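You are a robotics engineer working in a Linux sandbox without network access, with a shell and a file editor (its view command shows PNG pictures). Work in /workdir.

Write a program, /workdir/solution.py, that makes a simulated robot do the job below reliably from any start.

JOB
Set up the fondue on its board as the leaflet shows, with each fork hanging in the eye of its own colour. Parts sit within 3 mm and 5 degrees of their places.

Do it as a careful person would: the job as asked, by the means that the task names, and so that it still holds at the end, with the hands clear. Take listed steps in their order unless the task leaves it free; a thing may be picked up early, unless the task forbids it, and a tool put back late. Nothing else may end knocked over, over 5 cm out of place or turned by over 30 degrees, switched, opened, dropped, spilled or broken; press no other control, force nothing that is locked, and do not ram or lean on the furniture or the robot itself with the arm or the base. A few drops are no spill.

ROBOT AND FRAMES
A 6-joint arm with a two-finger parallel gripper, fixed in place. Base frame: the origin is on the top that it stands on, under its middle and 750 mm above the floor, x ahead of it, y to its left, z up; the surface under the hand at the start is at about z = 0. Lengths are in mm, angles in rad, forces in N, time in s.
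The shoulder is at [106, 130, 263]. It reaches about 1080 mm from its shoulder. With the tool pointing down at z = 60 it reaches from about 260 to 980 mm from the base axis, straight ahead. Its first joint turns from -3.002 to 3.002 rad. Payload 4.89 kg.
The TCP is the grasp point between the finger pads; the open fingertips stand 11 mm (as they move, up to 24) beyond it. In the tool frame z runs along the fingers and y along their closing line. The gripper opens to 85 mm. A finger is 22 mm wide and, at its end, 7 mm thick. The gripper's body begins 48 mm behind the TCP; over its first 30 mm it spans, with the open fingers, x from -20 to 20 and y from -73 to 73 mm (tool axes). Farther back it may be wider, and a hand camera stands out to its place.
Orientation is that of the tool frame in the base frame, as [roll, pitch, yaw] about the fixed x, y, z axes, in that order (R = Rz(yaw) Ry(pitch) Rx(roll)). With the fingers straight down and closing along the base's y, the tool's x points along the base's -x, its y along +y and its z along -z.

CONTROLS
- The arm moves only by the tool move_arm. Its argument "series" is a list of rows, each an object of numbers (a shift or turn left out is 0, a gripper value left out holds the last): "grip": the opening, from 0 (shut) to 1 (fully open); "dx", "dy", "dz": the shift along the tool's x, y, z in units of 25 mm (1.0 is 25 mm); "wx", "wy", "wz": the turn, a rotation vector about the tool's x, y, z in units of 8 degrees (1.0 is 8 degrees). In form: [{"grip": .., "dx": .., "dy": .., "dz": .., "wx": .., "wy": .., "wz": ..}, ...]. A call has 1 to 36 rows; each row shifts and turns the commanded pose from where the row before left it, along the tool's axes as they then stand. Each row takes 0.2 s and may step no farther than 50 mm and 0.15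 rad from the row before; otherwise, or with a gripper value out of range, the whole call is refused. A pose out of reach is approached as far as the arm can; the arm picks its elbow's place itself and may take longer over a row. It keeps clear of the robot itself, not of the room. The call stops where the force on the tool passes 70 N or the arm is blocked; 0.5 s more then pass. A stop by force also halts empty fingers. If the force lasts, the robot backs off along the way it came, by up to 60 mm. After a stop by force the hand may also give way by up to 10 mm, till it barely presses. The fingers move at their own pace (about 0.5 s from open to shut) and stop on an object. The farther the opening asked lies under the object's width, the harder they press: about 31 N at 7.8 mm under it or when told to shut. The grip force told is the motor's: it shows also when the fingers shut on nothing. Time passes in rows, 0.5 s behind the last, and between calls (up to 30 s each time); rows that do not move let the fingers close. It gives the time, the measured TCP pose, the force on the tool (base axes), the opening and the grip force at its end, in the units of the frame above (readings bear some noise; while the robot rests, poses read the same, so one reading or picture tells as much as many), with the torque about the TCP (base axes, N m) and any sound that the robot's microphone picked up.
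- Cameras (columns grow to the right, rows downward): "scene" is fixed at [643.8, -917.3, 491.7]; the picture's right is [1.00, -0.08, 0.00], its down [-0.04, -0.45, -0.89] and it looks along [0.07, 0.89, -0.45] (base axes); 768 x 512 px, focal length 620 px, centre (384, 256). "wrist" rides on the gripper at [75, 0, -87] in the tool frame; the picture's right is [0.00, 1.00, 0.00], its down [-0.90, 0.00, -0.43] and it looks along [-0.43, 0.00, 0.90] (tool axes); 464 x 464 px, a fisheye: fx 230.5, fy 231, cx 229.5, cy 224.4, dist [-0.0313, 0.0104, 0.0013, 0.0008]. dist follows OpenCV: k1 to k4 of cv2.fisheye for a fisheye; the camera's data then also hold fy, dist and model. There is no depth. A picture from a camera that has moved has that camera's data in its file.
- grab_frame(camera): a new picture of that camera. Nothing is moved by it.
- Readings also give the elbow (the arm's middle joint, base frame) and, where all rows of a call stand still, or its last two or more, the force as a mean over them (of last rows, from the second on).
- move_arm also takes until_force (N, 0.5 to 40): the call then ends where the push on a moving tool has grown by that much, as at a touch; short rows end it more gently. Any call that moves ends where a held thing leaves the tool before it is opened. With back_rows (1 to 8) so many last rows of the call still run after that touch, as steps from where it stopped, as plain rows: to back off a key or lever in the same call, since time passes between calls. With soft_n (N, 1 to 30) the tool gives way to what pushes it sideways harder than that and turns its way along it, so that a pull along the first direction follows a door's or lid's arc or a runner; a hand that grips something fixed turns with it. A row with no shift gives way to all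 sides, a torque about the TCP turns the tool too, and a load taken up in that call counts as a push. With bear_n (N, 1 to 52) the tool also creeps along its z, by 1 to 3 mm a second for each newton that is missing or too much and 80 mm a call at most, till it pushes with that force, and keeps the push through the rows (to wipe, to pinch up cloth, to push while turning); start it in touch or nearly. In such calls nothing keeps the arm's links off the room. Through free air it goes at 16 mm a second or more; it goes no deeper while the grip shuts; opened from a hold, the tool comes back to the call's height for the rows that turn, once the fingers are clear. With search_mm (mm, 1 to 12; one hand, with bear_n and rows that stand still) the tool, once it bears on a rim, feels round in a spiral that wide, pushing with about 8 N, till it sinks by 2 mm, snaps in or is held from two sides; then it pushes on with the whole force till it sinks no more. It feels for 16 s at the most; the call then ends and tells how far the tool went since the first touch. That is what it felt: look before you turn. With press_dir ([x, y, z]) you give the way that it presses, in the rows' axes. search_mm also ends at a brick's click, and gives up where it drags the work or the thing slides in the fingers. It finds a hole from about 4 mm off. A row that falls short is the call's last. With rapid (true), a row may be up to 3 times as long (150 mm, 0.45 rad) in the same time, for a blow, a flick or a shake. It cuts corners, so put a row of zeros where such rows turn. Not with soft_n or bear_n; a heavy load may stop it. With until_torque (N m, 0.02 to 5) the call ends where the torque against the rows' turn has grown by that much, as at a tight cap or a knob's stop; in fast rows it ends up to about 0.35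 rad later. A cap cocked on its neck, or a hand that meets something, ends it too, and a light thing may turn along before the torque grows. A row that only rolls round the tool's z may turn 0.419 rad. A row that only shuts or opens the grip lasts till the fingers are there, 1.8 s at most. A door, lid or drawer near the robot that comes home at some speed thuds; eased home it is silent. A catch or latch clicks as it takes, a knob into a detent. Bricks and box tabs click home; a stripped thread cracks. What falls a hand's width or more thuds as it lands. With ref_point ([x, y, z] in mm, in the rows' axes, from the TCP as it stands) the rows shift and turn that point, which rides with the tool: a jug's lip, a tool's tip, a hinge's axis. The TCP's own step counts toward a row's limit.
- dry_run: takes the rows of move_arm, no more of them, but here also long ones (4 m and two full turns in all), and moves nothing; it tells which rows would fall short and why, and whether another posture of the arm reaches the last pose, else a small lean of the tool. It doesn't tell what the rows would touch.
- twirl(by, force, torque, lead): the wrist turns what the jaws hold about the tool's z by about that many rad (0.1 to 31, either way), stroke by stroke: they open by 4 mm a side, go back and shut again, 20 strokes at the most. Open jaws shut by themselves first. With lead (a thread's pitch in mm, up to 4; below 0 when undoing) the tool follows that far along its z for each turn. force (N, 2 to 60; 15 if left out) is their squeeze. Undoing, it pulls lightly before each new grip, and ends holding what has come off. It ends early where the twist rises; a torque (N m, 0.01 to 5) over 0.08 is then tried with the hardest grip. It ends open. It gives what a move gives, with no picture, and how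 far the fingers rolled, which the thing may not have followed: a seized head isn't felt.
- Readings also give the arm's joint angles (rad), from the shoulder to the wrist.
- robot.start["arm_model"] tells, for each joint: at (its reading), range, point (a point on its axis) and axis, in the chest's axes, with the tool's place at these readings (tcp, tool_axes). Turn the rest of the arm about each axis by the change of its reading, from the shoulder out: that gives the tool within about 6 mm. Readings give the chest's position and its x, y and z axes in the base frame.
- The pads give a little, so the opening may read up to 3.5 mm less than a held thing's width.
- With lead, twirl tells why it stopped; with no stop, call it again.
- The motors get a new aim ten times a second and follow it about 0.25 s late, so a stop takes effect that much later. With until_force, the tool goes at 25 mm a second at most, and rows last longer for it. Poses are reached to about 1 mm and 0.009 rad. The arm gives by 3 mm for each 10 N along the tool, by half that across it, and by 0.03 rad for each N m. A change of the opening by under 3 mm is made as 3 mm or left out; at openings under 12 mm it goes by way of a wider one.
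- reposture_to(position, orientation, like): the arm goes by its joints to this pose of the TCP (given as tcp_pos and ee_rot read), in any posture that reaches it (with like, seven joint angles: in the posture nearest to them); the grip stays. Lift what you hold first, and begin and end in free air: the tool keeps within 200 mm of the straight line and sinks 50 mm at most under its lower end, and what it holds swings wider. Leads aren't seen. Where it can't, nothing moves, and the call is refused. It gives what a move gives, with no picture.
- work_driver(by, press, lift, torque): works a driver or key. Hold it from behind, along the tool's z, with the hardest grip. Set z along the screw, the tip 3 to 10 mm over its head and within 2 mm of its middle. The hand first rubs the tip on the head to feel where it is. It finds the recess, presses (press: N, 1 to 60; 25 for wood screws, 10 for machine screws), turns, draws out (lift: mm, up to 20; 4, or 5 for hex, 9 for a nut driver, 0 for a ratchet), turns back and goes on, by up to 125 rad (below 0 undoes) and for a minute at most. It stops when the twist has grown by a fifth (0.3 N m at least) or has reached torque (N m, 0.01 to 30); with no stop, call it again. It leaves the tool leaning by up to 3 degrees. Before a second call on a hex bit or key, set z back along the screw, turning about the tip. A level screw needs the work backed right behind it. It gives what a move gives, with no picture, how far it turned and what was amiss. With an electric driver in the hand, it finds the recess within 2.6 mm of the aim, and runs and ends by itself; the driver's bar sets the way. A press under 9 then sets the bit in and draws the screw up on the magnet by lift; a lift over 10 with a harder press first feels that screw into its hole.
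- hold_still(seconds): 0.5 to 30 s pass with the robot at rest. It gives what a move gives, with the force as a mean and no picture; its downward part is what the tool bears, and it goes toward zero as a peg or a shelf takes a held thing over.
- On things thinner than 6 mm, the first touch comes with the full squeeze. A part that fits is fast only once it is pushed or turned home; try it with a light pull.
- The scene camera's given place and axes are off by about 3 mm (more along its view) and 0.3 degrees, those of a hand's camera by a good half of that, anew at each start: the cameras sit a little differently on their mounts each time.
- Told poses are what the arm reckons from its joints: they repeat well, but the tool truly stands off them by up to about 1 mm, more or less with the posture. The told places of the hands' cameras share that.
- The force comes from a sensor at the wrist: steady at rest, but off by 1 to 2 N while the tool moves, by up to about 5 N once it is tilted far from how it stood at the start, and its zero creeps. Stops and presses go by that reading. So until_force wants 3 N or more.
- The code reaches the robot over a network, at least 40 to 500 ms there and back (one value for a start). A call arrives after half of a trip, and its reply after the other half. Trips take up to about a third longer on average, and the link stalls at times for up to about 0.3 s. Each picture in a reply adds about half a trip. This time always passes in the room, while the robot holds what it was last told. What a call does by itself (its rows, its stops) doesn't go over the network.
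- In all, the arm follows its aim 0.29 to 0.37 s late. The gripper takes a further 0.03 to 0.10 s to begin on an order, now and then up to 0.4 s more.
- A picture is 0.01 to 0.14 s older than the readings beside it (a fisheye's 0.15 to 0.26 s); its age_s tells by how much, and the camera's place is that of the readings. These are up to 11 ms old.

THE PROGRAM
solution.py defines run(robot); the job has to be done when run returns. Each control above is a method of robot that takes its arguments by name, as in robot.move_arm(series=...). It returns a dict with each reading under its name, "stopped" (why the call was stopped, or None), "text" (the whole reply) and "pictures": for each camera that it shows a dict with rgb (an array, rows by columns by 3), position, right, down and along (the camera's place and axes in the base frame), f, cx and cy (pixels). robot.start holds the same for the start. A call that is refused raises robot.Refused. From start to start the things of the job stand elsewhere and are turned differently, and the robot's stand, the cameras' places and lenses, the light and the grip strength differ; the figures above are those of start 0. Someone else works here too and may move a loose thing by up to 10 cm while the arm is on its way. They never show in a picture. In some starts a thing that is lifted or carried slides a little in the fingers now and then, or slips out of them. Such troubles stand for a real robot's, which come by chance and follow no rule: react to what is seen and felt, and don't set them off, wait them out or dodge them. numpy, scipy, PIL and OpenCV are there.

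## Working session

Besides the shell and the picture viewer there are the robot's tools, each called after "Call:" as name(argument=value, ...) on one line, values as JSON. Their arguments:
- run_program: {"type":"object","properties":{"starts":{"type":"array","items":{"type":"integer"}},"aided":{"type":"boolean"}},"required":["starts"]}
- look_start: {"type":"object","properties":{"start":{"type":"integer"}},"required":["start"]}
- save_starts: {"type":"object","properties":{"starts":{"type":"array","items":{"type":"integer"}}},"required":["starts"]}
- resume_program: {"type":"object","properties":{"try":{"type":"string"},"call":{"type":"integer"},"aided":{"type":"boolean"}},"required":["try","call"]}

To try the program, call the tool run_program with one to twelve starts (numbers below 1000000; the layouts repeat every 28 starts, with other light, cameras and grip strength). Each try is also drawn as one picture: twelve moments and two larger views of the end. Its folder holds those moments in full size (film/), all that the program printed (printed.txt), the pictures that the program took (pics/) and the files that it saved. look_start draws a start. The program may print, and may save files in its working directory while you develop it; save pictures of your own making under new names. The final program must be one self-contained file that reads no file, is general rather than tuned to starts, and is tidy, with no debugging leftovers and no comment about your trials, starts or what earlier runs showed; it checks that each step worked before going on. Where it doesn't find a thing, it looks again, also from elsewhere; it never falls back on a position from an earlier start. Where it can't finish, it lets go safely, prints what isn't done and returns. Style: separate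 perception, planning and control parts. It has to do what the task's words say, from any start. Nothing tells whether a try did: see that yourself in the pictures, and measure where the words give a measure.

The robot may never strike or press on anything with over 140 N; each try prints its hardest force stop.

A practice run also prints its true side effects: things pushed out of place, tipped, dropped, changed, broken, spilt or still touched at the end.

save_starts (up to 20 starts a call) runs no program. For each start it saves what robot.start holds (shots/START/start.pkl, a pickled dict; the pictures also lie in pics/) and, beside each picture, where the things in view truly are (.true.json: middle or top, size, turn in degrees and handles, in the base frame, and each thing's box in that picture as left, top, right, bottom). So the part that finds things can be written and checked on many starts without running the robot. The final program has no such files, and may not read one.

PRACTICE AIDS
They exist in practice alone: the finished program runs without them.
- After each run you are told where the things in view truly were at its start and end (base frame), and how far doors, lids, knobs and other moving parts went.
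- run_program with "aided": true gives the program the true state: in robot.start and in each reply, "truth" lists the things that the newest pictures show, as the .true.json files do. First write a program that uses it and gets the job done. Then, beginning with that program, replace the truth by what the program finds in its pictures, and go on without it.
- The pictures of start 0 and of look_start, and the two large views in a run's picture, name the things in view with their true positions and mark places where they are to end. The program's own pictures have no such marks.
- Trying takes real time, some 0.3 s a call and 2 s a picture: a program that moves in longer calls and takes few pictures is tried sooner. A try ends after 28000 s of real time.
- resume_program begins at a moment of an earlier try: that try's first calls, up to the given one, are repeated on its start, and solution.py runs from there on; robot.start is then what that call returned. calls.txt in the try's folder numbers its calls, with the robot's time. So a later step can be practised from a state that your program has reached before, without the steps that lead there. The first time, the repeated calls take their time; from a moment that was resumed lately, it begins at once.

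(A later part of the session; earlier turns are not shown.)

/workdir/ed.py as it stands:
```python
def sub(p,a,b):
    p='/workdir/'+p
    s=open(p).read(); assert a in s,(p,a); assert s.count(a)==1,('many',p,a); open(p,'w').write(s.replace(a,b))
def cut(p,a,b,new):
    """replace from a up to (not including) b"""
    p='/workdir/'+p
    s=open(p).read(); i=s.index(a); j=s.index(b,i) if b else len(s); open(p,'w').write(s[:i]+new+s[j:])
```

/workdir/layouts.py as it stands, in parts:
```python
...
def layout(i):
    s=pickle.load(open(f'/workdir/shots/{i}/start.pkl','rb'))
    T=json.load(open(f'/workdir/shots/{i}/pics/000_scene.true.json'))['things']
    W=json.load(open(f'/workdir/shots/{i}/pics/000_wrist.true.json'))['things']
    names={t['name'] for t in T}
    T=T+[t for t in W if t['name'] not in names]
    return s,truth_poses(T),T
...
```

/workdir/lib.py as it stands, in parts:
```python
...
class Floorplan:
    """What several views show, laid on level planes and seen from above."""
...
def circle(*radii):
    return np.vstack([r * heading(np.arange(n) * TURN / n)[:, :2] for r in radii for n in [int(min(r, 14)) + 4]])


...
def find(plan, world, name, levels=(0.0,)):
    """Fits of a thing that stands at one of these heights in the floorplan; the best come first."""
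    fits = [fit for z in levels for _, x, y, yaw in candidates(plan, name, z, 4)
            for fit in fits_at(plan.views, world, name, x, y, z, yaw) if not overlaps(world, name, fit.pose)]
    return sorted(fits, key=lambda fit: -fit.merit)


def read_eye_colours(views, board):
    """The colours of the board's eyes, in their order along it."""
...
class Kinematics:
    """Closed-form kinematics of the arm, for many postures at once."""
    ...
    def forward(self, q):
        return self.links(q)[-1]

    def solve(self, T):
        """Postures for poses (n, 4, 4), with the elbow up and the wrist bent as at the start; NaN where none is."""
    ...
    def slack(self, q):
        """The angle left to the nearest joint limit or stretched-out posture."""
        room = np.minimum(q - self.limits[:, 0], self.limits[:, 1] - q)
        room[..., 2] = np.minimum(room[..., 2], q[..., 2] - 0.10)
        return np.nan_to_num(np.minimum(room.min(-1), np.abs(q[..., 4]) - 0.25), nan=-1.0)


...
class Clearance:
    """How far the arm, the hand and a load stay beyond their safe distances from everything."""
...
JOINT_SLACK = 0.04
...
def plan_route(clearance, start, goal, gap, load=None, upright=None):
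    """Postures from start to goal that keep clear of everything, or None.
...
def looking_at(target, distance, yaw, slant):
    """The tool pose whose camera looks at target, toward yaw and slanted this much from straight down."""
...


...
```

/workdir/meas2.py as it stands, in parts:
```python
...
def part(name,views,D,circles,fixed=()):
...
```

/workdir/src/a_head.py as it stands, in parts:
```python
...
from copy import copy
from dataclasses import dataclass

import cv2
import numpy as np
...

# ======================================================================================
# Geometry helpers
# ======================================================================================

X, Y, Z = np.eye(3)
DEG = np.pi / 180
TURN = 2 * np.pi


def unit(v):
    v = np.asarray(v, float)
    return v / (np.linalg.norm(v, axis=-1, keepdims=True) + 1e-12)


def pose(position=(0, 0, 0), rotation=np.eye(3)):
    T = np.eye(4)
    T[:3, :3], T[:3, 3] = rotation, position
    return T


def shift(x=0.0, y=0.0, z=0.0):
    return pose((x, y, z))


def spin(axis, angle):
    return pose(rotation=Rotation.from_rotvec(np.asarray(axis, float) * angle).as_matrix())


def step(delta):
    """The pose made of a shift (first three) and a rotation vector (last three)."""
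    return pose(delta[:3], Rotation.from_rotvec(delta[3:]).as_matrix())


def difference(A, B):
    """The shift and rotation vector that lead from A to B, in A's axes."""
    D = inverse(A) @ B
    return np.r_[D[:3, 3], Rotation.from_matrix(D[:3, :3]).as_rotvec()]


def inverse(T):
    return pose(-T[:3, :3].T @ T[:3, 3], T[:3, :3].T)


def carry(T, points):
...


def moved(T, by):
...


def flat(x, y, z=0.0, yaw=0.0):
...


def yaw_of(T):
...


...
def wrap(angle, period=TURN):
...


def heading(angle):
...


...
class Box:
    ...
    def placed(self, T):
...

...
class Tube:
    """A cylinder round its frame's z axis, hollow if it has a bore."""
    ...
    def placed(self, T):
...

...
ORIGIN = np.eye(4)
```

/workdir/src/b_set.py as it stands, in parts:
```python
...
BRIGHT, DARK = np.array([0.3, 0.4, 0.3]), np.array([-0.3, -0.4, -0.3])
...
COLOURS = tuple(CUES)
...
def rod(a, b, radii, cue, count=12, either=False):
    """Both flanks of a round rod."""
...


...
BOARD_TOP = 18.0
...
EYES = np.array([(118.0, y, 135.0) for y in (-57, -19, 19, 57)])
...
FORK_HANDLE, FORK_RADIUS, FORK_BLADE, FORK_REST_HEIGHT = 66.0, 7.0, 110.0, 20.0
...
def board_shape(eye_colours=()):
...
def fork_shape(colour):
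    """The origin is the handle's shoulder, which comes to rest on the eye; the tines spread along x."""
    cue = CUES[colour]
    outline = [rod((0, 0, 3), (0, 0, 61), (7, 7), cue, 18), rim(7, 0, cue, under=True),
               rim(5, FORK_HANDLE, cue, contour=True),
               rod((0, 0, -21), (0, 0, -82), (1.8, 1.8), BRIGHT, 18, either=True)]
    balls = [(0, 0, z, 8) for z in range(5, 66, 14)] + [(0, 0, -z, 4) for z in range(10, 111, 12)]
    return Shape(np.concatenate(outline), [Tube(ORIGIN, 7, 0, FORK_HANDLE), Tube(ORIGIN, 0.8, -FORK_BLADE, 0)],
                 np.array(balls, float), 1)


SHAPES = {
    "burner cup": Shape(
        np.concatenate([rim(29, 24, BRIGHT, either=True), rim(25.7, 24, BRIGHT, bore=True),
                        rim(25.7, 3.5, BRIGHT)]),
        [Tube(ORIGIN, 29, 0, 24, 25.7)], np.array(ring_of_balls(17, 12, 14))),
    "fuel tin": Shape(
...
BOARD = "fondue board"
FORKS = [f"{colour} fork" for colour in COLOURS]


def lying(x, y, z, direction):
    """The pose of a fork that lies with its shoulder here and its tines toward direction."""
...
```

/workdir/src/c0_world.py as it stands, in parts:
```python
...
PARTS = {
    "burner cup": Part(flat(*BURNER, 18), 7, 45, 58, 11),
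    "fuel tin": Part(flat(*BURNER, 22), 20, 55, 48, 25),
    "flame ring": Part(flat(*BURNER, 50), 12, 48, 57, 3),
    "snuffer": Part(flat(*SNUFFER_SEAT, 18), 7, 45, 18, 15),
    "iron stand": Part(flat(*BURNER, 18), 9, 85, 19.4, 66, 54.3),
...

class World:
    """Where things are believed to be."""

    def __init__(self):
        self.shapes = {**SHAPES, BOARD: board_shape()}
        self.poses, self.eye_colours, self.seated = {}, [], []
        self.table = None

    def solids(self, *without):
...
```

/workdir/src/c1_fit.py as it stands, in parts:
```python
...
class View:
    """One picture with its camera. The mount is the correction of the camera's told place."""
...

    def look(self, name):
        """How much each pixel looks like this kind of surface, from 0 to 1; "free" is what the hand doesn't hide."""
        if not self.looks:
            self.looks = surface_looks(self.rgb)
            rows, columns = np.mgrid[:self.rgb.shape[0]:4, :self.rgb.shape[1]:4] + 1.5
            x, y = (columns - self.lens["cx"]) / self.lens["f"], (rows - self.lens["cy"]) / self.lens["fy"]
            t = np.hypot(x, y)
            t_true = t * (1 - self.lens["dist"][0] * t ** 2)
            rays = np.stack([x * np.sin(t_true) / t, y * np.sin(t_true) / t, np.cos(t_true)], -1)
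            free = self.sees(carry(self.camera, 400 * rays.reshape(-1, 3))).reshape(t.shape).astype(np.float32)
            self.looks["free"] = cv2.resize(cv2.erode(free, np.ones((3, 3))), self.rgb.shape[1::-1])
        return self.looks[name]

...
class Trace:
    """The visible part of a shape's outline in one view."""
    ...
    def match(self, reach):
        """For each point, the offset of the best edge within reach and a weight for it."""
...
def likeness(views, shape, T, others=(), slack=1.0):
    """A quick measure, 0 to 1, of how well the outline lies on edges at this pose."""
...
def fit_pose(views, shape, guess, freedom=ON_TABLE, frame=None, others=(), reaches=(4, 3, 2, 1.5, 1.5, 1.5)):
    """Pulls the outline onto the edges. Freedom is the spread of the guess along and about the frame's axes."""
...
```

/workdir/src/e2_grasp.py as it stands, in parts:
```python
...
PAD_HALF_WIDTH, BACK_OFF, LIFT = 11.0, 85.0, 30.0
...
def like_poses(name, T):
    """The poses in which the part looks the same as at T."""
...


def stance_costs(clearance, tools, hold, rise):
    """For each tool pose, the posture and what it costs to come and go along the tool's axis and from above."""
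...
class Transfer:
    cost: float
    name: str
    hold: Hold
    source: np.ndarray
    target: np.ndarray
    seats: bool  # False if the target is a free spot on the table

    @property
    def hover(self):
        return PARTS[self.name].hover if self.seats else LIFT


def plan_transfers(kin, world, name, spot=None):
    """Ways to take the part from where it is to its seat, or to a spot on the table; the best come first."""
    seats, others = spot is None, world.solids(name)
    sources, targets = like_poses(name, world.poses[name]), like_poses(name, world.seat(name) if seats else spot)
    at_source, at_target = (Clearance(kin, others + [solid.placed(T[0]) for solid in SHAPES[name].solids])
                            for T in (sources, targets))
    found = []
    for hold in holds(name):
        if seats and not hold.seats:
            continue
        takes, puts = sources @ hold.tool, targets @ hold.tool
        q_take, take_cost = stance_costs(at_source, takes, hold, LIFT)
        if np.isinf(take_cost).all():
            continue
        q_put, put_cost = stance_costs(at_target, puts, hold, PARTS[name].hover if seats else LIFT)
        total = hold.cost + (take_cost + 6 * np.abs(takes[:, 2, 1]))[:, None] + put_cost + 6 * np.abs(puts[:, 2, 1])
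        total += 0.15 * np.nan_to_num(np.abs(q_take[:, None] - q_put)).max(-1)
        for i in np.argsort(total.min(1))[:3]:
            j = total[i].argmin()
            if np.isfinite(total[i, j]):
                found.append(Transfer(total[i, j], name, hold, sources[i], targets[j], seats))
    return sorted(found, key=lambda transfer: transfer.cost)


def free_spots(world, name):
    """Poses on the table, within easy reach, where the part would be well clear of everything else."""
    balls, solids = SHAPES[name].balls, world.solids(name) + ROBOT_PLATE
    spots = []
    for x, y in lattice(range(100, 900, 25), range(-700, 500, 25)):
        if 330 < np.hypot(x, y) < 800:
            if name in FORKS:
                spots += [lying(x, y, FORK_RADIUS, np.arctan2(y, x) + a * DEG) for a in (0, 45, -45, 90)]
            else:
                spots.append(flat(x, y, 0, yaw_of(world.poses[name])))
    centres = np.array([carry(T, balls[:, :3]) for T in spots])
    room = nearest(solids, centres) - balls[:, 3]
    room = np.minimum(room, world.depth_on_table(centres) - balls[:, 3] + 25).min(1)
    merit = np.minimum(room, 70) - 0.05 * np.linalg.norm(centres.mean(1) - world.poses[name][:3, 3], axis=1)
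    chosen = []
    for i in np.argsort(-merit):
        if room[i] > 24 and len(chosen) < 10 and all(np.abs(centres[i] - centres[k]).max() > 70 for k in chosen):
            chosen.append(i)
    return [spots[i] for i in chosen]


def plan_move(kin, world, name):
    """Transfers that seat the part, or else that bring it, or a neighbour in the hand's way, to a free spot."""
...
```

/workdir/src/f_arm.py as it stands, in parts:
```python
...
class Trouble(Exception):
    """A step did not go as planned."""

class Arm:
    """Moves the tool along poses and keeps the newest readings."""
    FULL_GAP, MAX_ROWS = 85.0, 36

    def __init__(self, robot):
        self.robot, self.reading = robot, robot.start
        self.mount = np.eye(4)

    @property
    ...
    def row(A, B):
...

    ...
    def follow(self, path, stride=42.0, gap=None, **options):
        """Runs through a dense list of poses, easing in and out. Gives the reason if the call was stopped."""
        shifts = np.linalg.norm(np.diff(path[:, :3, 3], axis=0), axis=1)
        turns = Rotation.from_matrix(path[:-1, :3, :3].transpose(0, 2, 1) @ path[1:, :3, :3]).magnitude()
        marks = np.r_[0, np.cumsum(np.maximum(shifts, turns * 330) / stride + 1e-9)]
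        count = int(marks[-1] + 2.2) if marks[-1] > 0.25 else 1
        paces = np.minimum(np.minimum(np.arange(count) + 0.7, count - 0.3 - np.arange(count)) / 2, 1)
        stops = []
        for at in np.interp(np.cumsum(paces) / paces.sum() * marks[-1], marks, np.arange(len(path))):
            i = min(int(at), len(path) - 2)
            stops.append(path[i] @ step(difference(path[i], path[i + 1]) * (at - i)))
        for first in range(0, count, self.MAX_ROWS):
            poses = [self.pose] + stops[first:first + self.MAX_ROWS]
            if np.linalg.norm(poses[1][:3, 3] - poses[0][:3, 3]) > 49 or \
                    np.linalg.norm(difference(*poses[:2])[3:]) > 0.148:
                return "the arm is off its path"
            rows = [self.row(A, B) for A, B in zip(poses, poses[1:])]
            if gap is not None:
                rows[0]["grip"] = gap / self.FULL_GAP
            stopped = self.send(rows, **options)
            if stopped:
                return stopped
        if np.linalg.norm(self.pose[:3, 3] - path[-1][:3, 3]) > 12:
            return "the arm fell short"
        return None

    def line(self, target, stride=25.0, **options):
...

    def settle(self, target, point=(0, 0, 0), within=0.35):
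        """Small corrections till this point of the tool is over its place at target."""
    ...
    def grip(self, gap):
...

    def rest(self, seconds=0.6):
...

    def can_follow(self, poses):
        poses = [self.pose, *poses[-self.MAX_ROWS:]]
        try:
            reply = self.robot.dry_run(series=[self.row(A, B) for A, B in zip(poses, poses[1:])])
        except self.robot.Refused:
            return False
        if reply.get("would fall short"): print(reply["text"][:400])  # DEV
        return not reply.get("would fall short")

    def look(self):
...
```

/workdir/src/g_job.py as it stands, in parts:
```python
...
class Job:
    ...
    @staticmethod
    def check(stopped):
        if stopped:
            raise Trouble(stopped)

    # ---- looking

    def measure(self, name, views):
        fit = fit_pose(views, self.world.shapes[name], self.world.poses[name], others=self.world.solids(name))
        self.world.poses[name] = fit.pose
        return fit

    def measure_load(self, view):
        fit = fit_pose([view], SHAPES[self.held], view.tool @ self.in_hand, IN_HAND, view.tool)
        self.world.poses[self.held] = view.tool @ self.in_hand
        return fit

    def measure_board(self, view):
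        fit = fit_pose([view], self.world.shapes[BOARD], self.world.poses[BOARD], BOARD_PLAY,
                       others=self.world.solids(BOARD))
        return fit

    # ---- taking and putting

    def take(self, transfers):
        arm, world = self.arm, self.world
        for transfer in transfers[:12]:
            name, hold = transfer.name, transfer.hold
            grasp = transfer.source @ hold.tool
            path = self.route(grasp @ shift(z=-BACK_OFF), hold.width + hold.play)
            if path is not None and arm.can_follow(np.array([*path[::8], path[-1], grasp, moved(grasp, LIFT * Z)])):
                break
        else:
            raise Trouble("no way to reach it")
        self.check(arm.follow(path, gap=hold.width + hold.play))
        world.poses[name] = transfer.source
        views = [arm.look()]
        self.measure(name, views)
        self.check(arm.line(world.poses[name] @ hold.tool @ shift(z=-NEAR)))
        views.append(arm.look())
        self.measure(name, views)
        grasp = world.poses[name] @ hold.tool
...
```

View /workdir/v/a.png

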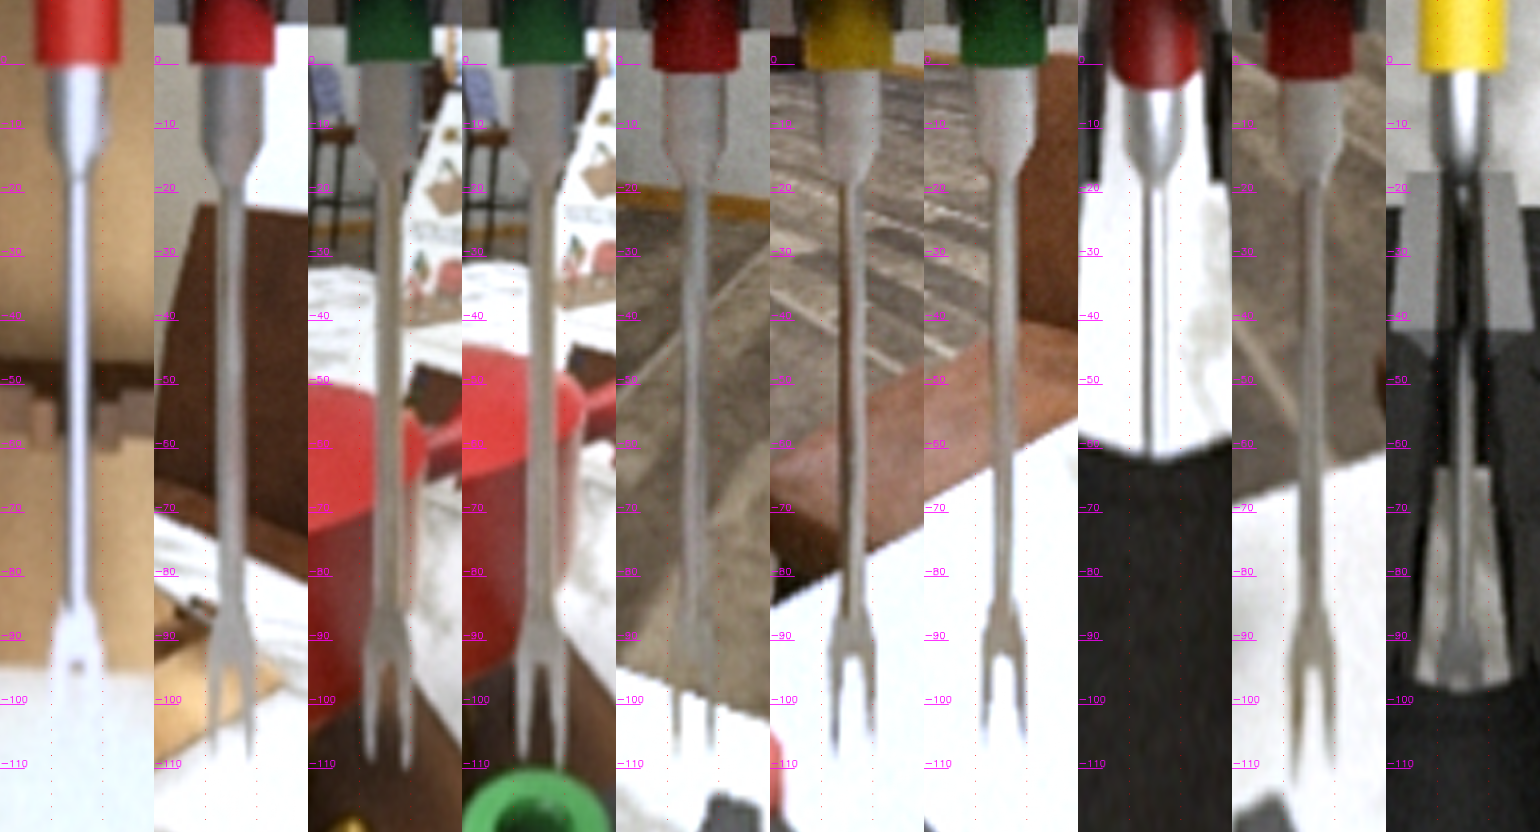

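```bash
cd /workdir && python - <<'E'
from ed import *
sub('src/b_set.py','''               rod((0, 0, -21), (0, 0, -82), (1.8, 1.8), BRIGHT, 18, either=True)]''','''               rod((0, 0, -3), (0, 0, -11), (4.7, 4.7), BRIGHT, 5, either=True),
               rod((0, 0, -21), (0, 0, -82), (1.9, 1.9), BRIGHT, 18, either=True),
               rod((0, 0, -91), (0, 0, -103), (3.7, 3.7), BRIGHT, 6, either=True)]''')
sub('src/b_set.py','''FORKS = [f"{colour} fork" for colour in COLOURS]''','''FORKS = [f"{colour} fork" for colour in COLOURS]
STACK = ["burner cup", "fuel tin", "flame ring", "iron stand", "fondue pot", "pot lid"]''')
cut('src/c0_world.py','class World:',None,'''def height_of(name):
    return max(ball[2] + ball[3] for ball in SHAPES[name].balls)


def misfit(name, A, B):
    """How far apart two poses of a part are: the distance and the greater of the angles that matter."""
    d, shape = difference(A, B), SHAPES[name]
    angle = np.arccos(np.clip(A[:3, 2] @ B[:3, 2], -1, 1))
    if shape.symmetry and name not in FORKS:
        angle = max(angle, abs(wrap(d[5], TURN / shape.symmetry)))
    return np.linalg.norm(d[:3]), angle


class World:
    """Where things are believed to be."""

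    def __init__(self):
        self.shapes = {**SHAPES, BOARD: board_shape()}
        self.poses, self.eye_colours, self.seated = {}, [], []
        self.unseen = []  # solids that stand for room in which a thing may be
        self.table = None

    def solids(self, *without):
        return [solid.placed(T) for name, T in self.poses.items() if name not in without
                for solid in self.shapes[name].solids]

    def seat(self, name):
        if name in FORKS:
            return self.poses[BOARD] @ pose(EYES[self.eye_colours.index(name.split()[0])])
        return self.poses[BOARD] @ PARTS[name].seat

    def forks_on_rest(self):
        return [name for name in FORKS if name in self.poses and abs(self.poses[name][2, 3] - FORK_REST_HEIGHT) < 2
                and abs(self.poses[name][2, 2]) < 0.03]

    def relocate(self, name, T):
        """Notes a thing's new pose; what stands on the board or lies on the fork rest goes along."""
        riders = self.seated if name == BOARD else []
        if name in self.forks_on_rest() and abs(T[2, 3] - FORK_REST_HEIGHT) < 2 and "fork rest" in self.poses:
            if np.linalg.norm(T[:3, 3] - self.poses[name][:3, 3]) > 10:
                riders = ["fork rest", *self.forks_on_rest()]
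        self.poses.update({rider: T @ inverse(self.poses[name]) @ self.poses[rider] for rider in riders})
        self.poses[name] = T

    def with_poses(self, changes):
        """A copy in which some things stand elsewhere, or are gone (None)."""
        other = copy(self)
        other.poses = {name: T for name, T in {**self.poses, **changes}.items() if T is not None}
        return other

    def place_fork_rest(self):
        forks = np.array([self.poses[name] for name in self.forks_on_rest()])
        if len(forks):
            (x, y, _), tines = forks[:, :3, 3].mean(0), -forks[:, :3, 2].sum(0)
            self.poses["fork rest"] = flat(x, y, 0, np.arctan2(tines[1], tines[0]))

    def outline_table(self):
        """The table reaches at least as far as the things that stand on it."""
        feet = [circle(100)]
        for name, T in self.poses.items():
            feet.append(carry(T, self.shapes[name].balls[:, :3])[:, :2])
        self.table = ConvexHull(np.vstack(feet)).equations

    def depth_on_table(self, points):
        return -(points[..., :2] @ self.table[:, :2].T + self.table[:, 2]).max(-1)
''')
s=open('src/c1_fit.py').read()
s+='''

def pooled_support(view, world, names):
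    """The share of these things' visible outlines that lies on edges, and the count of their points."""
    traces = [Trace(view, world.shapes[name], world.poses[name], world.solids(name)) for name in names]
    hits = [(np.abs(offsets) < 1.6) * weights for offsets, weights in (t.match(2) for t in traces if len(t))]
    count = sum(map(len, hits))
    return sum(map(np.sum, hits)) / max(count, 1), count


def find_slide(view, shape, T, directions):
    """The pose of a held thing that may have slid from T along one of these directions."""
    options = [(distance, moved(T, distance * way)) for way in directions for distance in np.arange(1.5, 26, 0.75)]
    scores = [likeness([view], shape, option, slack=0.5) - 0.002 * distance for distance, option in options]
    return options[np.argmax(scores)][1] if max(scores) > 1.12 * likeness([view], shape, T, slack=0.5) else T
'''
open('src/c1_fit.py','w').write(s)

# control
sub('src/f_arm.py','''        shifts = np.linalg.norm(np.diff(path[:, :3, 3], axis=0), axis=1)
''','''        steps = np.diff(path[:, :3, 3], axis=0)
        shifts = np.linalg.norm(steps, axis=1)
        bends = np.r_[0, np.linalg.norm(np.diff(unit(steps), axis=0), axis=1)] * (shifts > 2)
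''')
sub('src/f_arm.py','np.maximum(shifts, turns * 330) / stride + 1e-9)]','np.maximum(shifts, turns * 330) / stride + bends + 1e-9)]')
cut('src/f_arm.py','    def can_follow','    def look(','''    def can_follow(self, poses):
        poses = [self.pose, *poses]
        try:
            reply = self.robot.dry_run(series=[self.row(A, B) for A, B in zip(poses, poses[1:])])
        except self.robot.Refused:
            return False
        return not reply.get("would fall short")

''')
s=open('src/f_arm.py').read()
s+='''

def check(stopped):
    if stopped:
        raise Trouble(stopped)


@dataclass
class Load:
    name: str
    hold: Hold
    in_hand: np.ndarray  # the part's pose in the tool frame
    first_down: np.ndarray  # which way was down in the tool frame when it was taken


class Pilot:
    """Takes the hand and its load along planned routes."""
    SAG = 14.0  # room that is kept under a load, since it may slide

    def __init__(self, robot, world):
        self.arm, self.kin, self.world = Arm(robot), Kinematics(robot.start), world
        self.load = None

    def clearance(self):
        return Clearance(self.kin, self.world.solids(self.load and self.load.name) + self.world.unseen)

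    def route(self, target, gap):
        goal, load, balls, upright = self.kin.solve(target)[0], self.load, None, None
        if self.kin.slack(goal) < JOINT_SLACK / 2:
            return None
        if load:
            own = SHAPES[load.name].balls
            balls = np.column_stack([carry(load.in_hand, own[:, :3]), own[:, 3]])
            if load.name not in FORKS:
                upright = load.in_hand[:3, 2]
                balls = np.vstack([balls, balls - self.SAG * np.r_[upright, 0]])
        path = plan_route(self.clearance(), self.arm.joints, goal, gap, balls, upright)
        return None if path is None else self.kin.forward(path)

    def go(self, target, gap=None, then=()):
        """Goes to target, if there is a way there and on through the poses that are to follow."""
        path = self.route(target, self.arm.gap if gap is None else max(gap, self.arm.gap))
        if path is None:
            return False
        if not self.arm.can_follow([*path[np.linspace(0, len(path) - 1, min(len(path), 30)).astype(int)][1:], *then]):
            return False
        check(self.arm.follow(path, 32 if self.load else 42, gap))
        return True

    def is_free(self, target, gap):
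        q = self.kin.solve(target)
        return self.kin.slack(q)[0] > JOINT_SLACK and self.clearance()(q, gap)[0] > 5
'''
open('src/f_arm.py','w').write(s)

open('src/f2_scout.py','w').write('''

# ======================================================================================
# Looking round
# ======================================================================================

FINDING_ORDER = [BOARD, "leaflet", "pot lid", "fondue pot", "iron stand", *FORKS,
                 "fuel tin", "flame ring", "snuffer", "burner cup"]
WORKSPACE = (-200, -1000), (1300, 700)
TALLEST = 270.0
SURE, LIKELY = 0.42, 0.28  # merits of a fit

# Where the camera looks (distance and bearing from the first joint), which way it faces from there, and its slant.
FAN = [(430, 25, 0, 10), (640, 12, 65, 22), (860, 16, 0, 28), (860, -12, 0, 28), (600, -22, 65, 22), (430, -20, 0, 10),
       (860, -40, 0, 28), (780, -68, 0, 28), (460, -68, 0, 10)]
WIDER_FAN = [(600, -95, 0, 22), (620, -50, -65, 22), (930, -26, 0, 33), (650, -5, -65, 22), (930, 4, 0, 33),
             (780, 40, 0, 28), (500, 60, 0, 15)]


class Scout:
    """Moves the hand's camera about to find things and to check on them."""

    def __init__(self, pilot):
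        self.pilot, self.arm, self.world = pilot, pilot.arm, pilot.world

    def view_of(self, target, distance, turn, slants):
        """A view of a place, facing this far round from the arm's own direction; None if that is out of reach."""
        outward = target - self.pilot.kin.base
        for slant, farther in product(slants, (0, 60, 130)):
            tool = looking_at(target, distance + farther, np.arctan2(outward[1], outward[0]) + turn * DEG, slant * DEG)
            if self.pilot.is_free(tool, Arm.FULL_GAP) and self.pilot.go(tool, Arm.FULL_GAP):
                return self.arm.look()
        return None

    def views_round(self, target, distance, turns=(0, 70, -70)):
        views = [self.view_of(target, distance, turn, (25, 38, 12, 50)) for turn in turns]
        return [view for view in views if view]

    def sweep(self, fan):
        views = [self.view_of(self.pilot.kin.base * (1, 1, 0) + reach * heading(bearing * DEG),
                              440 / np.cos(slant * DEG), turn, [slant]) for reach, bearing, turn, slant in fan]
        return [view for view in views if view]

    # ---- the first survey

    def survey(self):
        arm, world = self.arm, self.world
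        world.unseen = [Box(ORIGIN, (200, -1000, 0), (1400, 800, TALLEST))]
        check(arm.line(moved(arm.pose, max(TALLEST + 70 - arm.pose[2, 3], 0) * Z)))
        views = self.sweep(FAN)
        if not all(self.identify(name, views) for name in FINDING_ORDER[:2]):
            views += self.sweep(WIDER_FAN)
            if not all([self.identify(name, views) for name in FINDING_ORDER[:2]]):
                raise Trouble("the board or the leaflet is nowhere to be seen")
        world.unseen = [Box(ORIGIN, (170, -1000, 0), (1400, 800, 100))]
        missing = [name for name in FINDING_ORDER[2:] if not self.identify(name, views)]
        if missing:
            views += self.sweep(WIDER_FAN)
            for name in missing:
                self.identify(name, views)
        world.place_fork_rest()
        world.outline_table()
        world.unseen = []
        self.calibrate()

    def identify(self, name, views):
        """Finds a thing anywhere in the views. Places that are in doubt get a closer view, which is added to them."""
        visited = []
        while True:
            plan = Floorplan(views, *WORKSPACE, 2 if name in PARTS else 5)
            fits = find(plan, self.world, name, (FORK_REST_HEIGHT if name in FORKS else 0,))
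            if not fits:
                return False
            rivals = [fit for fit in fits[1:] if np.linalg.norm(fit.pose[:3, 3] - fits[0].pose[:3, 3]) > 15]
            doubtful = [fit for fit in [fits[0], *rivals[:2]] if fit.merit > 0.7 * fits[0].merit]
            fresh = [fit.pose[:3, 3] for fit in doubtful
                     if all(np.linalg.norm(fit.pose[:3, 3] - place) > 80 for place in visited)]
            if (len(doubtful) == 1 and fits[0].merit > SURE) or not fresh or len(visited) > 3:
                break
            visited.append(fresh[0])
            views += self.views_round(fresh[0], 260 if name in PARTS else 420, (35, -35))
        if fits[0].merit > LIKELY:
            self.world.poses[name] = fits[0].pose
        return fits[0].merit > LIKELY

    def calibrate(self):
        """Measures the board, the colours of its eyes and the camera's mount from several sides."""
        world = self.world
        for _ in range(3):
            views = [self.view_of(carry(world.poses[BOARD], (x, 0, 20)), distance, turn, slants)
                     for x, distance, turn, slants in ((-30, 270, 0, [0, 12]), (50, 280, -100, [25, 12]),
                                                       (50, 280, 100, [25, 12]), (20, 330, 0, [42, 30]))]
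            views = [view for view in views if view]
            world.relocate(BOARD, self.fit(BOARD, views[-1:]).pose)
            if len(views) > 1 and min(self.fit(BOARD, [view]).merit for view in views) > LIKELY:
                world.eye_colours = read_eye_colours(views, world.poses[BOARD])
                world.shapes[BOARD] = board_shape(world.eye_colours)
                world.relocate(BOARD, calibrate(views, world.shapes[BOARD], world.poses[BOARD], world.solids(BOARD)))
                return
            self.search(BOARD)
        raise Trouble("the board can't be measured")

    # ---- single things

    def fit(self, name, views, guess=None, **options):
        guess = self.world.poses[name] if guess is None else guess
        return fit_pose(views, self.world.shapes[name], guess, others=self.world.solids(name), **options)

    def levels(self, name):
        """The heights at which a thing may stand."""
        if name in FORKS:
            return FORK_REST_HEIGHT, FORK_RADIUS, BOARD_TOP + FORK_RADIUS
        return sorted({0.0, BOARD_TOP, PARTS[name].seat[2, 3]}) if name in PARTS else (0.0,)

    def search(self, name):
        """Finds a thing that is no longer where it was: first round that place, then all over the table."""
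        world = self.world
        last = world.poses.get(name)
        others = world.with_poses(dict.fromkeys(world.seated if name == BOARD else []))
        try:
            if last is not None:
                size, top = (300, 205 if "fondue pot" in world.seated else 140) if name == BOARD else (170, height_of(name))
                place, views = last[:3, 3] * (1, 1, 0), []
                world.unseen = [Tube(shift(*place), size, 0, top)]
                for turns in ((35, -35), (100, -100, 0)):
                    views += self.views_round(place + 20 * Z, size + 90, turns)
                    if self.accept(name, Floorplan(views, place - size, place + size, size / 110), others):
                        return
            world.unseen = [Box(ORIGIN, (170, -1000, 0), (1400, 800, 100))]
            if not self.accept(name, Floorplan(self.sweep(FAN + WIDER_FAN), *WORKSPACE, 2), others):
                raise Lost(f"the {name} is nowhere to be seen")
        finally:
            world.unseen = []

    def accept(self, name, plan, others):
        fits = find(plan, others, name, self.levels(name)) if plan.views else []
        if fits and fits[0].merit > SURE:
            self.world.relocate(name, fits[0].pose)
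        return bool(fits) and fits[0].merit > SURE

    def board_is_there(self, view):
        """Checks the board in a view, and takes up any small shift of it."""
        world = self.world
        fit = self.fit(BOARD, [view], freedom=np.array([4, 4, 0.15, 0.001, 0.001, 0.015]))
        shifted = np.abs(carry(fit.pose, EYES[[0, -1]]) - carry(world.poses[BOARD], EYES[[0, -1]])).max()
        if fit.points > 150 and fit.support > 0.5 and shifted > 2:
            world.relocate(BOARD, fit.pose)
        support, points = pooled_support(view, world, [BOARD, *world.seated])
        return support > 0.3 or points < 40

    def is_seated(self, name, views):
        """Whether these views show the part in its place."""
        seat = self.world.seat(name)
        if name in FORKS:
            seat = seat @ spin(Z, yaw_of(self.world.poses[name]) - yaw_of(seat))
        fit = self.fit(name, views, seat, freedom=np.array([3, 3, 0.15, 0.001, 0.001, 0.06]))
        distance, angle = misfit(name, fit.pose, seat)
        return fit.merit > LIKELY and distance < 2.4 and angle < 4 * DEG
''')
sub('src/a_head.py','from dataclasses import dataclass\n','from dataclasses import dataclass\nfrom itertools import product\n')
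sub('src/f_arm.py','''class Arm:''','''class Lost(Exception):
    """A thing can't be found or can't be brought to its place."""


class Arm:''')

# planning: targets for a part that is already held
sub('src/e2_grasp.py','''    source: np.ndarray
    target: np.ndarray
    seats: bool  # False if the target is a free spot on the table

    @property
    def hover(self):
        return PARTS[self.name].hover if self.seats else LIFT
''','''    source: np.ndarray
    spot: np.ndarray | None  # a free spot on the table, or None for the part's seat
''')
sub('src/e2_grasp.py','found.append(Transfer(total[i, j], name, hold, sources[i], targets[j], seats))','found.append(Transfer(total[i, j], name, hold, sources[i], spot))')
sub('src/e2_grasp.py','''def free_spots(''','''def plan_targets(kin, world, name, hold, spot, q_now):
    """The poses in which a part that is in the hand can be seated or set down; the best come first."""
    targets = like_poses(name, world.seat(name) if spot is None else spot)
    clearance = Clearance(kin, world.solids(name) + [solid.placed(targets[0]) for solid in SHAPES[name].solids])
    puts = targets @ hold.tool
    q, cost = stance_costs(clearance, puts, hold, PARTS[name].hover if spot is None else LIFT)
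    cost = cost + 6 * np.abs(puts[:, 2, 1]) + 0.15 * np.nan_to_num(np.abs(q - q_now)).max(-1)
    return [targets[i] for i in np.argsort(cost) if np.isfinite(cost[i])]


def free_spots(''')
open('src/g_job.py','w').write('''

# ======================================================================================
# The job
# ======================================================================================

NEAR = 42.0  # how far before a grasp the last look is taken
ATTEMPTS = 9  # for each part


def centred(in_hand, hold):
    """The part's pose in the tool frame once the pads have squared it up between them."""
    return step(difference(ORIGIN, in_hand @ hold.tool) * (1, 0, 1, 0, 1, 0)) @ inverse(hold.tool)


class Job:
    def __init__(self, robot):
        self.world = World()
        self.pilot = Pilot(robot, self.world)
        self.arm, self.kin, self.scout = self.pilot.arm, self.pilot.kin, Scout(self.pilot)
        self.doubts = set()  # things that may not be where they are believed to be

    # ---- taking

    def approach(self, transfers):
        for transfer in transfers[:12]:
            hold = transfer.hold
            grasp = transfer.source @ hold.tool
            if self.pilot.go(grasp @ shift(z=-BACK_OFF), hold.width + hold.play, [grasp, moved(grasp, LIFT * Z)]):
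                return transfer
        raise Trouble("no way to reach it")

    def aim(self, name, views):
        """Measures the part, with one more view from where the hand now is."""
        views.append(self.arm.look())
        fit = self.scout.fit(name, views)
        newest = self.scout.fit(name, views[-1:], fit.pose, reaches=())
        if fit.merit < LIKELY or newest.support < 0.5 * fit.support:
            raise Trouble("it is not where it was")
        self.world.poses[name] = fit.pose

    def take(self, transfers):
        arm, world = self.arm, self.world
        transfer = self.approach(transfers)
        name, hold, views = transfer.name, transfer.hold, []
        self.doubts.add(name)
        world.poses[name] = transfer.source
        self.aim(name, views)
        check(arm.line(world.poses[name] @ hold.tool @ shift(z=-NEAR)))
        self.aim(name, views)
        grasp = world.poses[name] @ hold.tool
        check(arm.line(grasp, 5, until_force=9))
        check(arm.settle(grasp, within=0.6))
        arm.grip(0)
        if abs(arm.gap - hold.width + 0.5) > 3:
            raise Trouble("the fingers missed it")
        if name in world.seated:
            world.seated.remove(name)
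        self.pilot.load = Load(name, hold, centred(inverse(arm.pose) @ world.poses[name], hold), -arm.pose[2, :3])
        check(arm.line(moved(arm.pose, LIFT * Z), 8))
        self.watch_load()
        return transfer

    # ---- putting

    def watch_load(self):
        """Looks at the load, and takes up any slide of it in the fingers."""
        load, view = self.pilot.load, self.arm.look()
        if self.arm.gap < load.hold.width / 2:
            raise Trouble("it slipped out of the fingers")
        ways = [-Z, view.tool[:3, :3] @ load.first_down] if load.name in FORKS else [-Z]
        self.world.poses[load.name] = find_slide(view, SHAPES[load.name], view.tool @ load.in_hand, ways)
        load.in_hand = inverse(view.tool) @ self.world.poses[load.name]
        return view

    def tool_over(self, target, height):
        return moved(target, height * Z) @ inverse(self.pilot.load.in_hand)

    def carry_over(self, spot):
        """Brings the load over its seat or over a spot on the table, and gives the pose that it is to take there."""
        load = self.pilot.load
        hover = PARTS[load.name].hover if spot is None else LIFT
        for target in plan_targets(self.kin, self.world, load.name, load.hold, spot, self.arm.joints)[:6]:
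            if self.pilot.go(self.tool_over(target, hover), then=[self.tool_over(target, 0)]):
                return target
        return None

    def lower(self, target, stride):
        """Lowers the load till it touches, and tells how far over the target that is."""
        self.arm.line(self.tool_over(target, -10), stride, until_force=5)
        self.watch_load()
        return self.world.poses[self.pilot.load.name][2, 3] - target[2, 3]

    def let_go(self):
        arm, load = self.arm, self.pilot.load
        arm.grip(load.hold.width + 0.6 * load.hold.play)
        self.pilot.load = None
        check(arm.line(arm.pose @ shift(z=-BACK_OFF), 15))

    def seat(self):
        arm, world, load = self.arm, self.world, self.pilot.load
        name, entry = load.name, PARTS[load.name].entry
        target = self.carry_over(None)
        if target is None:
            raise Trouble("no way to carry it")
        on_board = inverse(world.poses[BOARD]) @ target
        for _ in range(2):
            for height in (entry + 12, entry + 7):
                if not self.scout.board_is_there(self.watch_load()):
                    self.doubts.add(BOARD)
                    raise Trouble("the board is not where it was")
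                target = world.poses[BOARD] @ on_board
                check(arm.line(self.tool_over(target, height), 12))
            foot = carry(load.in_hand, (0, 0, -FORK_BLADE if name in FORKS else 0))
            check(arm.settle(self.tool_over(target, entry + 7), foot))
            short = self.lower(target, 1.5 if entry < 30 else 4)
            if -6 < short < (20 if name in FORKS else 4):
                break
            check(arm.line(self.tool_over(target, PARTS[name].hover), 10))
        else:
            raise Trouble("it does not go into its seat")
        self.let_go()
        if not (self.scout.is_seated(name, [arm.look()])
                or self.scout.is_seated(name, self.scout.views_round(target[:3, 3], 230, (50, -50)))):
            raise Trouble("it does not sit right")
        world.poses[name] = target
        world.seated.append(name)
        self.doubts.discard(name)

    def set_down(self, spots):
        name = self.pilot.load.name
        for spot in spots:
            target = self.carry_over(spot)
            if target is not None:
                self.lower(target, 2)
                self.let_go()
                self.world.poses[name] = target
                self.aim(name, [])
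                self.doubts.discard(name)
                return
        raise Trouble("no free spot to set it down")

    # ---- the whole

    def recover(self):
        """Frees the hand after a trouble, and finds again what may have moved."""
        arm, pilot, world = self.arm, self.pilot, self.world
        arm.rest()
        load = pilot.load
        if load and arm.gap > load.hold.width / 2:
            self.set_down(free_spots(world, load.name))
        elif load:
            world.poses[load.name], pilot.load = arm.pose @ load.in_hand, None
        elif arm.reading["finger_force"] > 5:
            arm.grip(min(arm.gap + 15, Arm.FULL_GAP))
        if pilot.clearance()(arm.joints, arm.gap)[0] < 15:
            arm.line(arm.pose @ shift(z=-NEAR), 12, until_force=15)
        for name in [name for name in FINDING_ORDER if name in self.doubts]:
            self.scout.search(name)
            if name == BOARD:
                self.scout.calibrate()
            self.doubts.discard(name)

    def advance(self, name):
        """One move toward seating this part."""
        if name not in self.world.poses:
            self.scout.search(name)
        transfers = plan_move(self.kin, self.world, name)
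        if not transfers:
            self.doubts.add(name)
            raise Trouble("no hold on it")
        transfer = self.take(transfers)
        if transfer.spot is None:
            self.seat()
        else:
            self.set_down([transfer.spot])

    def assemble(self):
        self.scout.survey()
        attempts, troubled = dict.fromkeys(PARTS, 0), False
        while len(self.world.seated) < len(PARTS):
            name = next(name for name in PARTS if name not in self.world.seated)
            attempts[name] += 1
            if attempts[name] > ATTEMPTS:
                raise Lost(f"the {name} can't be brought to its place")
            try:
                if troubled:
                    self.recover()
                troubled = False
                self.advance(name)
            except Trouble as trouble:
                note(f"{name}: {trouble}")
                troubled = True


def note(text):
    print(text)


def run(robot):
    job = Job(robot)
    try:
        job.assemble()
    except (Trouble, Lost) as reason:
        print("Not done:", reason)
''')
E
cat > dev.py <<'E'


import pickle, time, traceback
np.set_printoptions(precision=2, suppress=True, linewidth=170)
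LOG, EVENTS, JOB = [], [], []
def dev_look(self):
    self.rest(0.5)
    reply = self.robot.grab_frame(camera="wrist"); picture = reply["pictures"]["wrist"]
    j = JOB[0] if JOB else None; ld = j and j.pilot.load
    LOG.append(dict(pic=picture, tool=self.pose, gap=self.gap, mount=self.mount.copy(), clock=self.reading['clock'], truth=reply.get('truth'), force=self.force,
                    world=dict(j.world.poses) if j else None, held=ld and ld.name, in_hand=ld and ld.in_hand, seated=j and list(j.world.seated)))
    v = View(picture, self.pose, self.gap, self.mount); v.index = len(LOG) - 1
    return v
Arm.look = dev_look
def dev_save(extra=None): pickle.dump((LOG, extra), open('views.pkl', 'wb')); open('events.txt', 'w').write('\n'.join(EVENTS) + '\n')
def ev(text): EVENTS.append(f"{len(LOG)-1} {JOB[0].arm.reading['clock']:.0f}s {text}" if JOB else text)
def truth_poses(things):
    out = {}; forks = iter(('green', 'red', 'blue', 'yellow'))
    for t in things:
        n, c, y = t['name'], np.array(t['centre'], float), t['yaw'] * DEG
        if n == 'fondue fork':
            d = y + 90 * DEG; p = c - 22 * heading(d); out[next(forks) + ' fork'] = lying(p[0], p[1], 20, d)
        elif n == 'fondue pot':
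            p = c - 30.5 * heading(y - 90 * DEG); out[n] = flat(p[0], p[1], 0, y - 90 * DEG)
        else: out[n] = flat(c[0], c[1], 0, y)
    return out
def truth_world(things):
    w = World(); P = truth_poses(things); w.eye_colours = ['red', 'yellow', 'green', 'blue']
    w.shapes[BOARD] = board_shape(w.eye_colours); w.poses = P; w.place_fork_rest()
    w.outline_table()
    return w
MID={'burner cup':(0,0,12),'fuel tin':(0,0,20),'flame ring':(0,0,8),'snuffer':(0,0,15.5),'iron stand':(0,0,43),'fondue pot':(30.5,0,36),'pot lid':(0,0,19.5),**{f:(0,0,-22) for f in FORKS},BOARD:(0,0,67.5),'leaflet':(0,0,133)}
def versus(name,T,truth=None):
    m=carry(T,MID[name]); c=[t for t in (truth or (LOG and LOG[-1]['truth']) or []) if t['name']==('fondue fork' if name in FORKS else name)]
    if not c: return ''
    t=min(c,key=lambda t:np.linalg.norm(np.array(t['centre'])-m))
    e=np.array(t['centre'])-m
    return f" err {e[0]:.1f},{e[1]:.1f},{e[2]:.1f} tilt {t['tilt']}"
def short(x):
    if isinstance(x,str): return x
    if isinstance(x,(bool,np.bool_)): return str(bool(x))
    if isinstance(x,float): return f'{x:.1f}'
    if isinstance(x,Fit): return f'{x.support:.2f}/{x.points}'
    if isinstance(x,Transfer): return f'{x.name} cost {x.cost:.1f} lean {np.arccos(min(1,-(x.source@x.hold.tool)[2,2]))/DEG:.0f} w {x.hold.width} '+('seat' if x.spot is None else f'spot {x.spot[:2,3]}')
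    return ''
def traced(cls,fn):
    f=getattr(cls,fn)
    def g(self,*a,**k):
        j=JOB[0] if JOB else None; ld=j and j.pilot.load; before=ld and ld.in_hand; t0=time.process_time()
        r=f(self,*a,**k)
        if not j: return r
        n=a[0] if a and isinstance(a[0],str) else ld.name if ld else None
        if fn=='board_is_there': n=BOARD
        T=r.pose if isinstance(r,Fit) else j.world.poses.get(n)
        extra=''
        if fn=='watch_load' and np.abs(ld.in_hand-before).max()>0.01: extra=f' SLIDE {np.linalg.norm((ld.in_hand-before)[:3,3]):.1f}'
        if fn=='board_is_there': extra=' %.2f/%d'%pooled_support(a[0],j.world,[BOARD,*j.world.seated])
        dt=time.process_time()-t0
        ev(f"{fn} {n or ''} {short(r)}{extra}{versus(n,T) if T is not None else ''}"+(f' cpu {dt:.0f}' if dt>8 else ''))
        return r
    setattr(cls,fn,g)
for fn in ('approach','watch_load','lower','recover'): traced(Job,fn)
for fn in ('identify','fit','search','board_is_there','is_seated'): traced(Scout,fn)
_can=Arm.can_follow
def dev_can(self,poses):
    r=_can(self,poses)
    if not r: ev('DRY RUN refused')
    return r
Arm.can_follow=dev_can
_route=Pilot.route
def dev_route(self,*a):
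    r=_route(self,*a)
    if r is None: ev('no route')
    return r
Pilot.route=dev_route
_send=Arm.send
def dev_send(self,rows,**o):
    r=_send(self,rows,**o)
    if r and 'until_force' not in o or r and 'left' in r: ev(f'STOP {r} at {self.pose[:3,3]} f {self.force}')
    return r
Arm.send=dev_send
NOTES=[]
def note(text): ev('TROUBLE '+text); NOTES.append(f'{len(LOG)-1} {text}')
_init=Job.__init__
def dev_init(self,robot): _init(self,robot); JOB.append(self)
Job.__init__=dev_init
_run=run
def run(robot):
    try: _run(robot)
    except Exception: print(traceback.format_exc()[-900:])
    finally: dev_save(); print(' | '.join(NOTES)[:900])
E
sh mk.sh; cat > t6.py <<'E'
from layouts import *
import time,sys
LEAF={0:(502,327,63),1:(677,176,-7),2:(583,123,-4),6:(701,161,-12),19:(597,-145,1),21:(731,98,6),23:(507,329,51),25:(477,303,35),27:(592,362,40),16:(632,-141,-5)}
for i in (map(int,sys.argv[1:]) if sys.argv[1:] else range(28)):
    s,P,T=layout(i); w=truth_world(T); kin=Kinematics(s); out=[]; t=time.time()
    if i in LEAF: x,y,a=LEAF[i]; w.poses['leaflet']=flat(x,y,0,a*DEG); w.outline_table()
    if 'leaflet' not in w.poses: continue
    for n in PARTS:
      for k in range(4):
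        c=plan_move(kin,w,n)
        lab=lambda n:n.split()[0 if n in FORKS else -1]
        if not c: out.append(f'{lab(n)} NONE'); w.poses[n]=w.seat(n); break
        b=c[0]; tk=b.source@b.hold.tool
        if b.cost>2.9 or b.spot is not None: out.append(f"{lab(b.name)}{'' if b.spot is None else '->%d,%d'%tuple(b.spot[:2,3])} {b.cost:.1f}/{np.arccos(min(1,-tk[2,2]))/DEG:.0f}"+('s' if b.hold.width<4 else ''))
        w.poses[b.name]=w.seat(n) if b.spot is None else b.spot
        if b.spot is None: w.seated.append(n); break
    print(i,' '.join(out),f'{time.time()-t:.0f}s',flush=True)
E
python t6.py
```

```text
0 cup NONE 7s
1 red->375,-75 0.8/25 yellow->375,-75 1.2/35s green->375,-75 0.7/35 blue->375,-75 0.7/35 24s
2 red->450,-350 0.3/25 yellow->450,-325 0.8/25s green->450,-350 0.3/25 blue->450,-325 0.3/25 25s
4 cup->525,125 4.3/34 13s
6 red->525,-300 0.3/25 yellow->525,-300 0.8/25s green->525,-300 0.3/25 blue->525,-300 0.8/25s 24s
9 cup 3.3/38 red->425,-575 0.4/25 yellow->425,-575 0.4/25 green 3.0/35 blue->425,-575 0.4/25 15s
10 red->525,-325 0.3/25 yellow->525,-325 0.3/25 green->525,-325 0.3/35 blue->525,-325 0.3/35 25s
11 cup->500,-150 4.6/38 11s
12 red->475,-250 0.3/25 yellow->475,-250 0.5/35 green->475,-250 0.2/35 blue->475,-250 0.3/35 23s
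14 red->550,-350 0.3/25 yellow->475,-350 0.8/25s green->475,-350 0.3/35 blue->475,-350 0.4/35 25s
16 cup NONE red->300,-225 0.9/25 yellow->300,-225 0.8/25 green->300,-225 0.9/25 blue->300,-225 0.9/25 21s
17  5s
18 red->725,-225 0.4/25 yellow->350,0 1.2/35 green->350,0 1.0/35 blue->350,0 1.0/35 26s
19 cup NONE red->450,-600 0.4/25 yellow->375,-575 1.5/25s blue->375,-575 1.3/45 18s
20 red->375,75 0.7/25 yellow->375,75 0.7/35 green->375,75 0.5/35 blue->375,75 0.5/35 24s
21 red->425,-350 0.8/15 yellow->375,-150 2.0/35s green->425,-350 0.4/15 blue->375,-100 1.6/35s 27s
23 stand->300,150 2.2/0 cup 3.6/38 19s
24 cup 4.0/25 11s
25 cup 4.7/38 8s
27 stand->350,100 0.5/0 cup->550,125 5.0/34 11s
```

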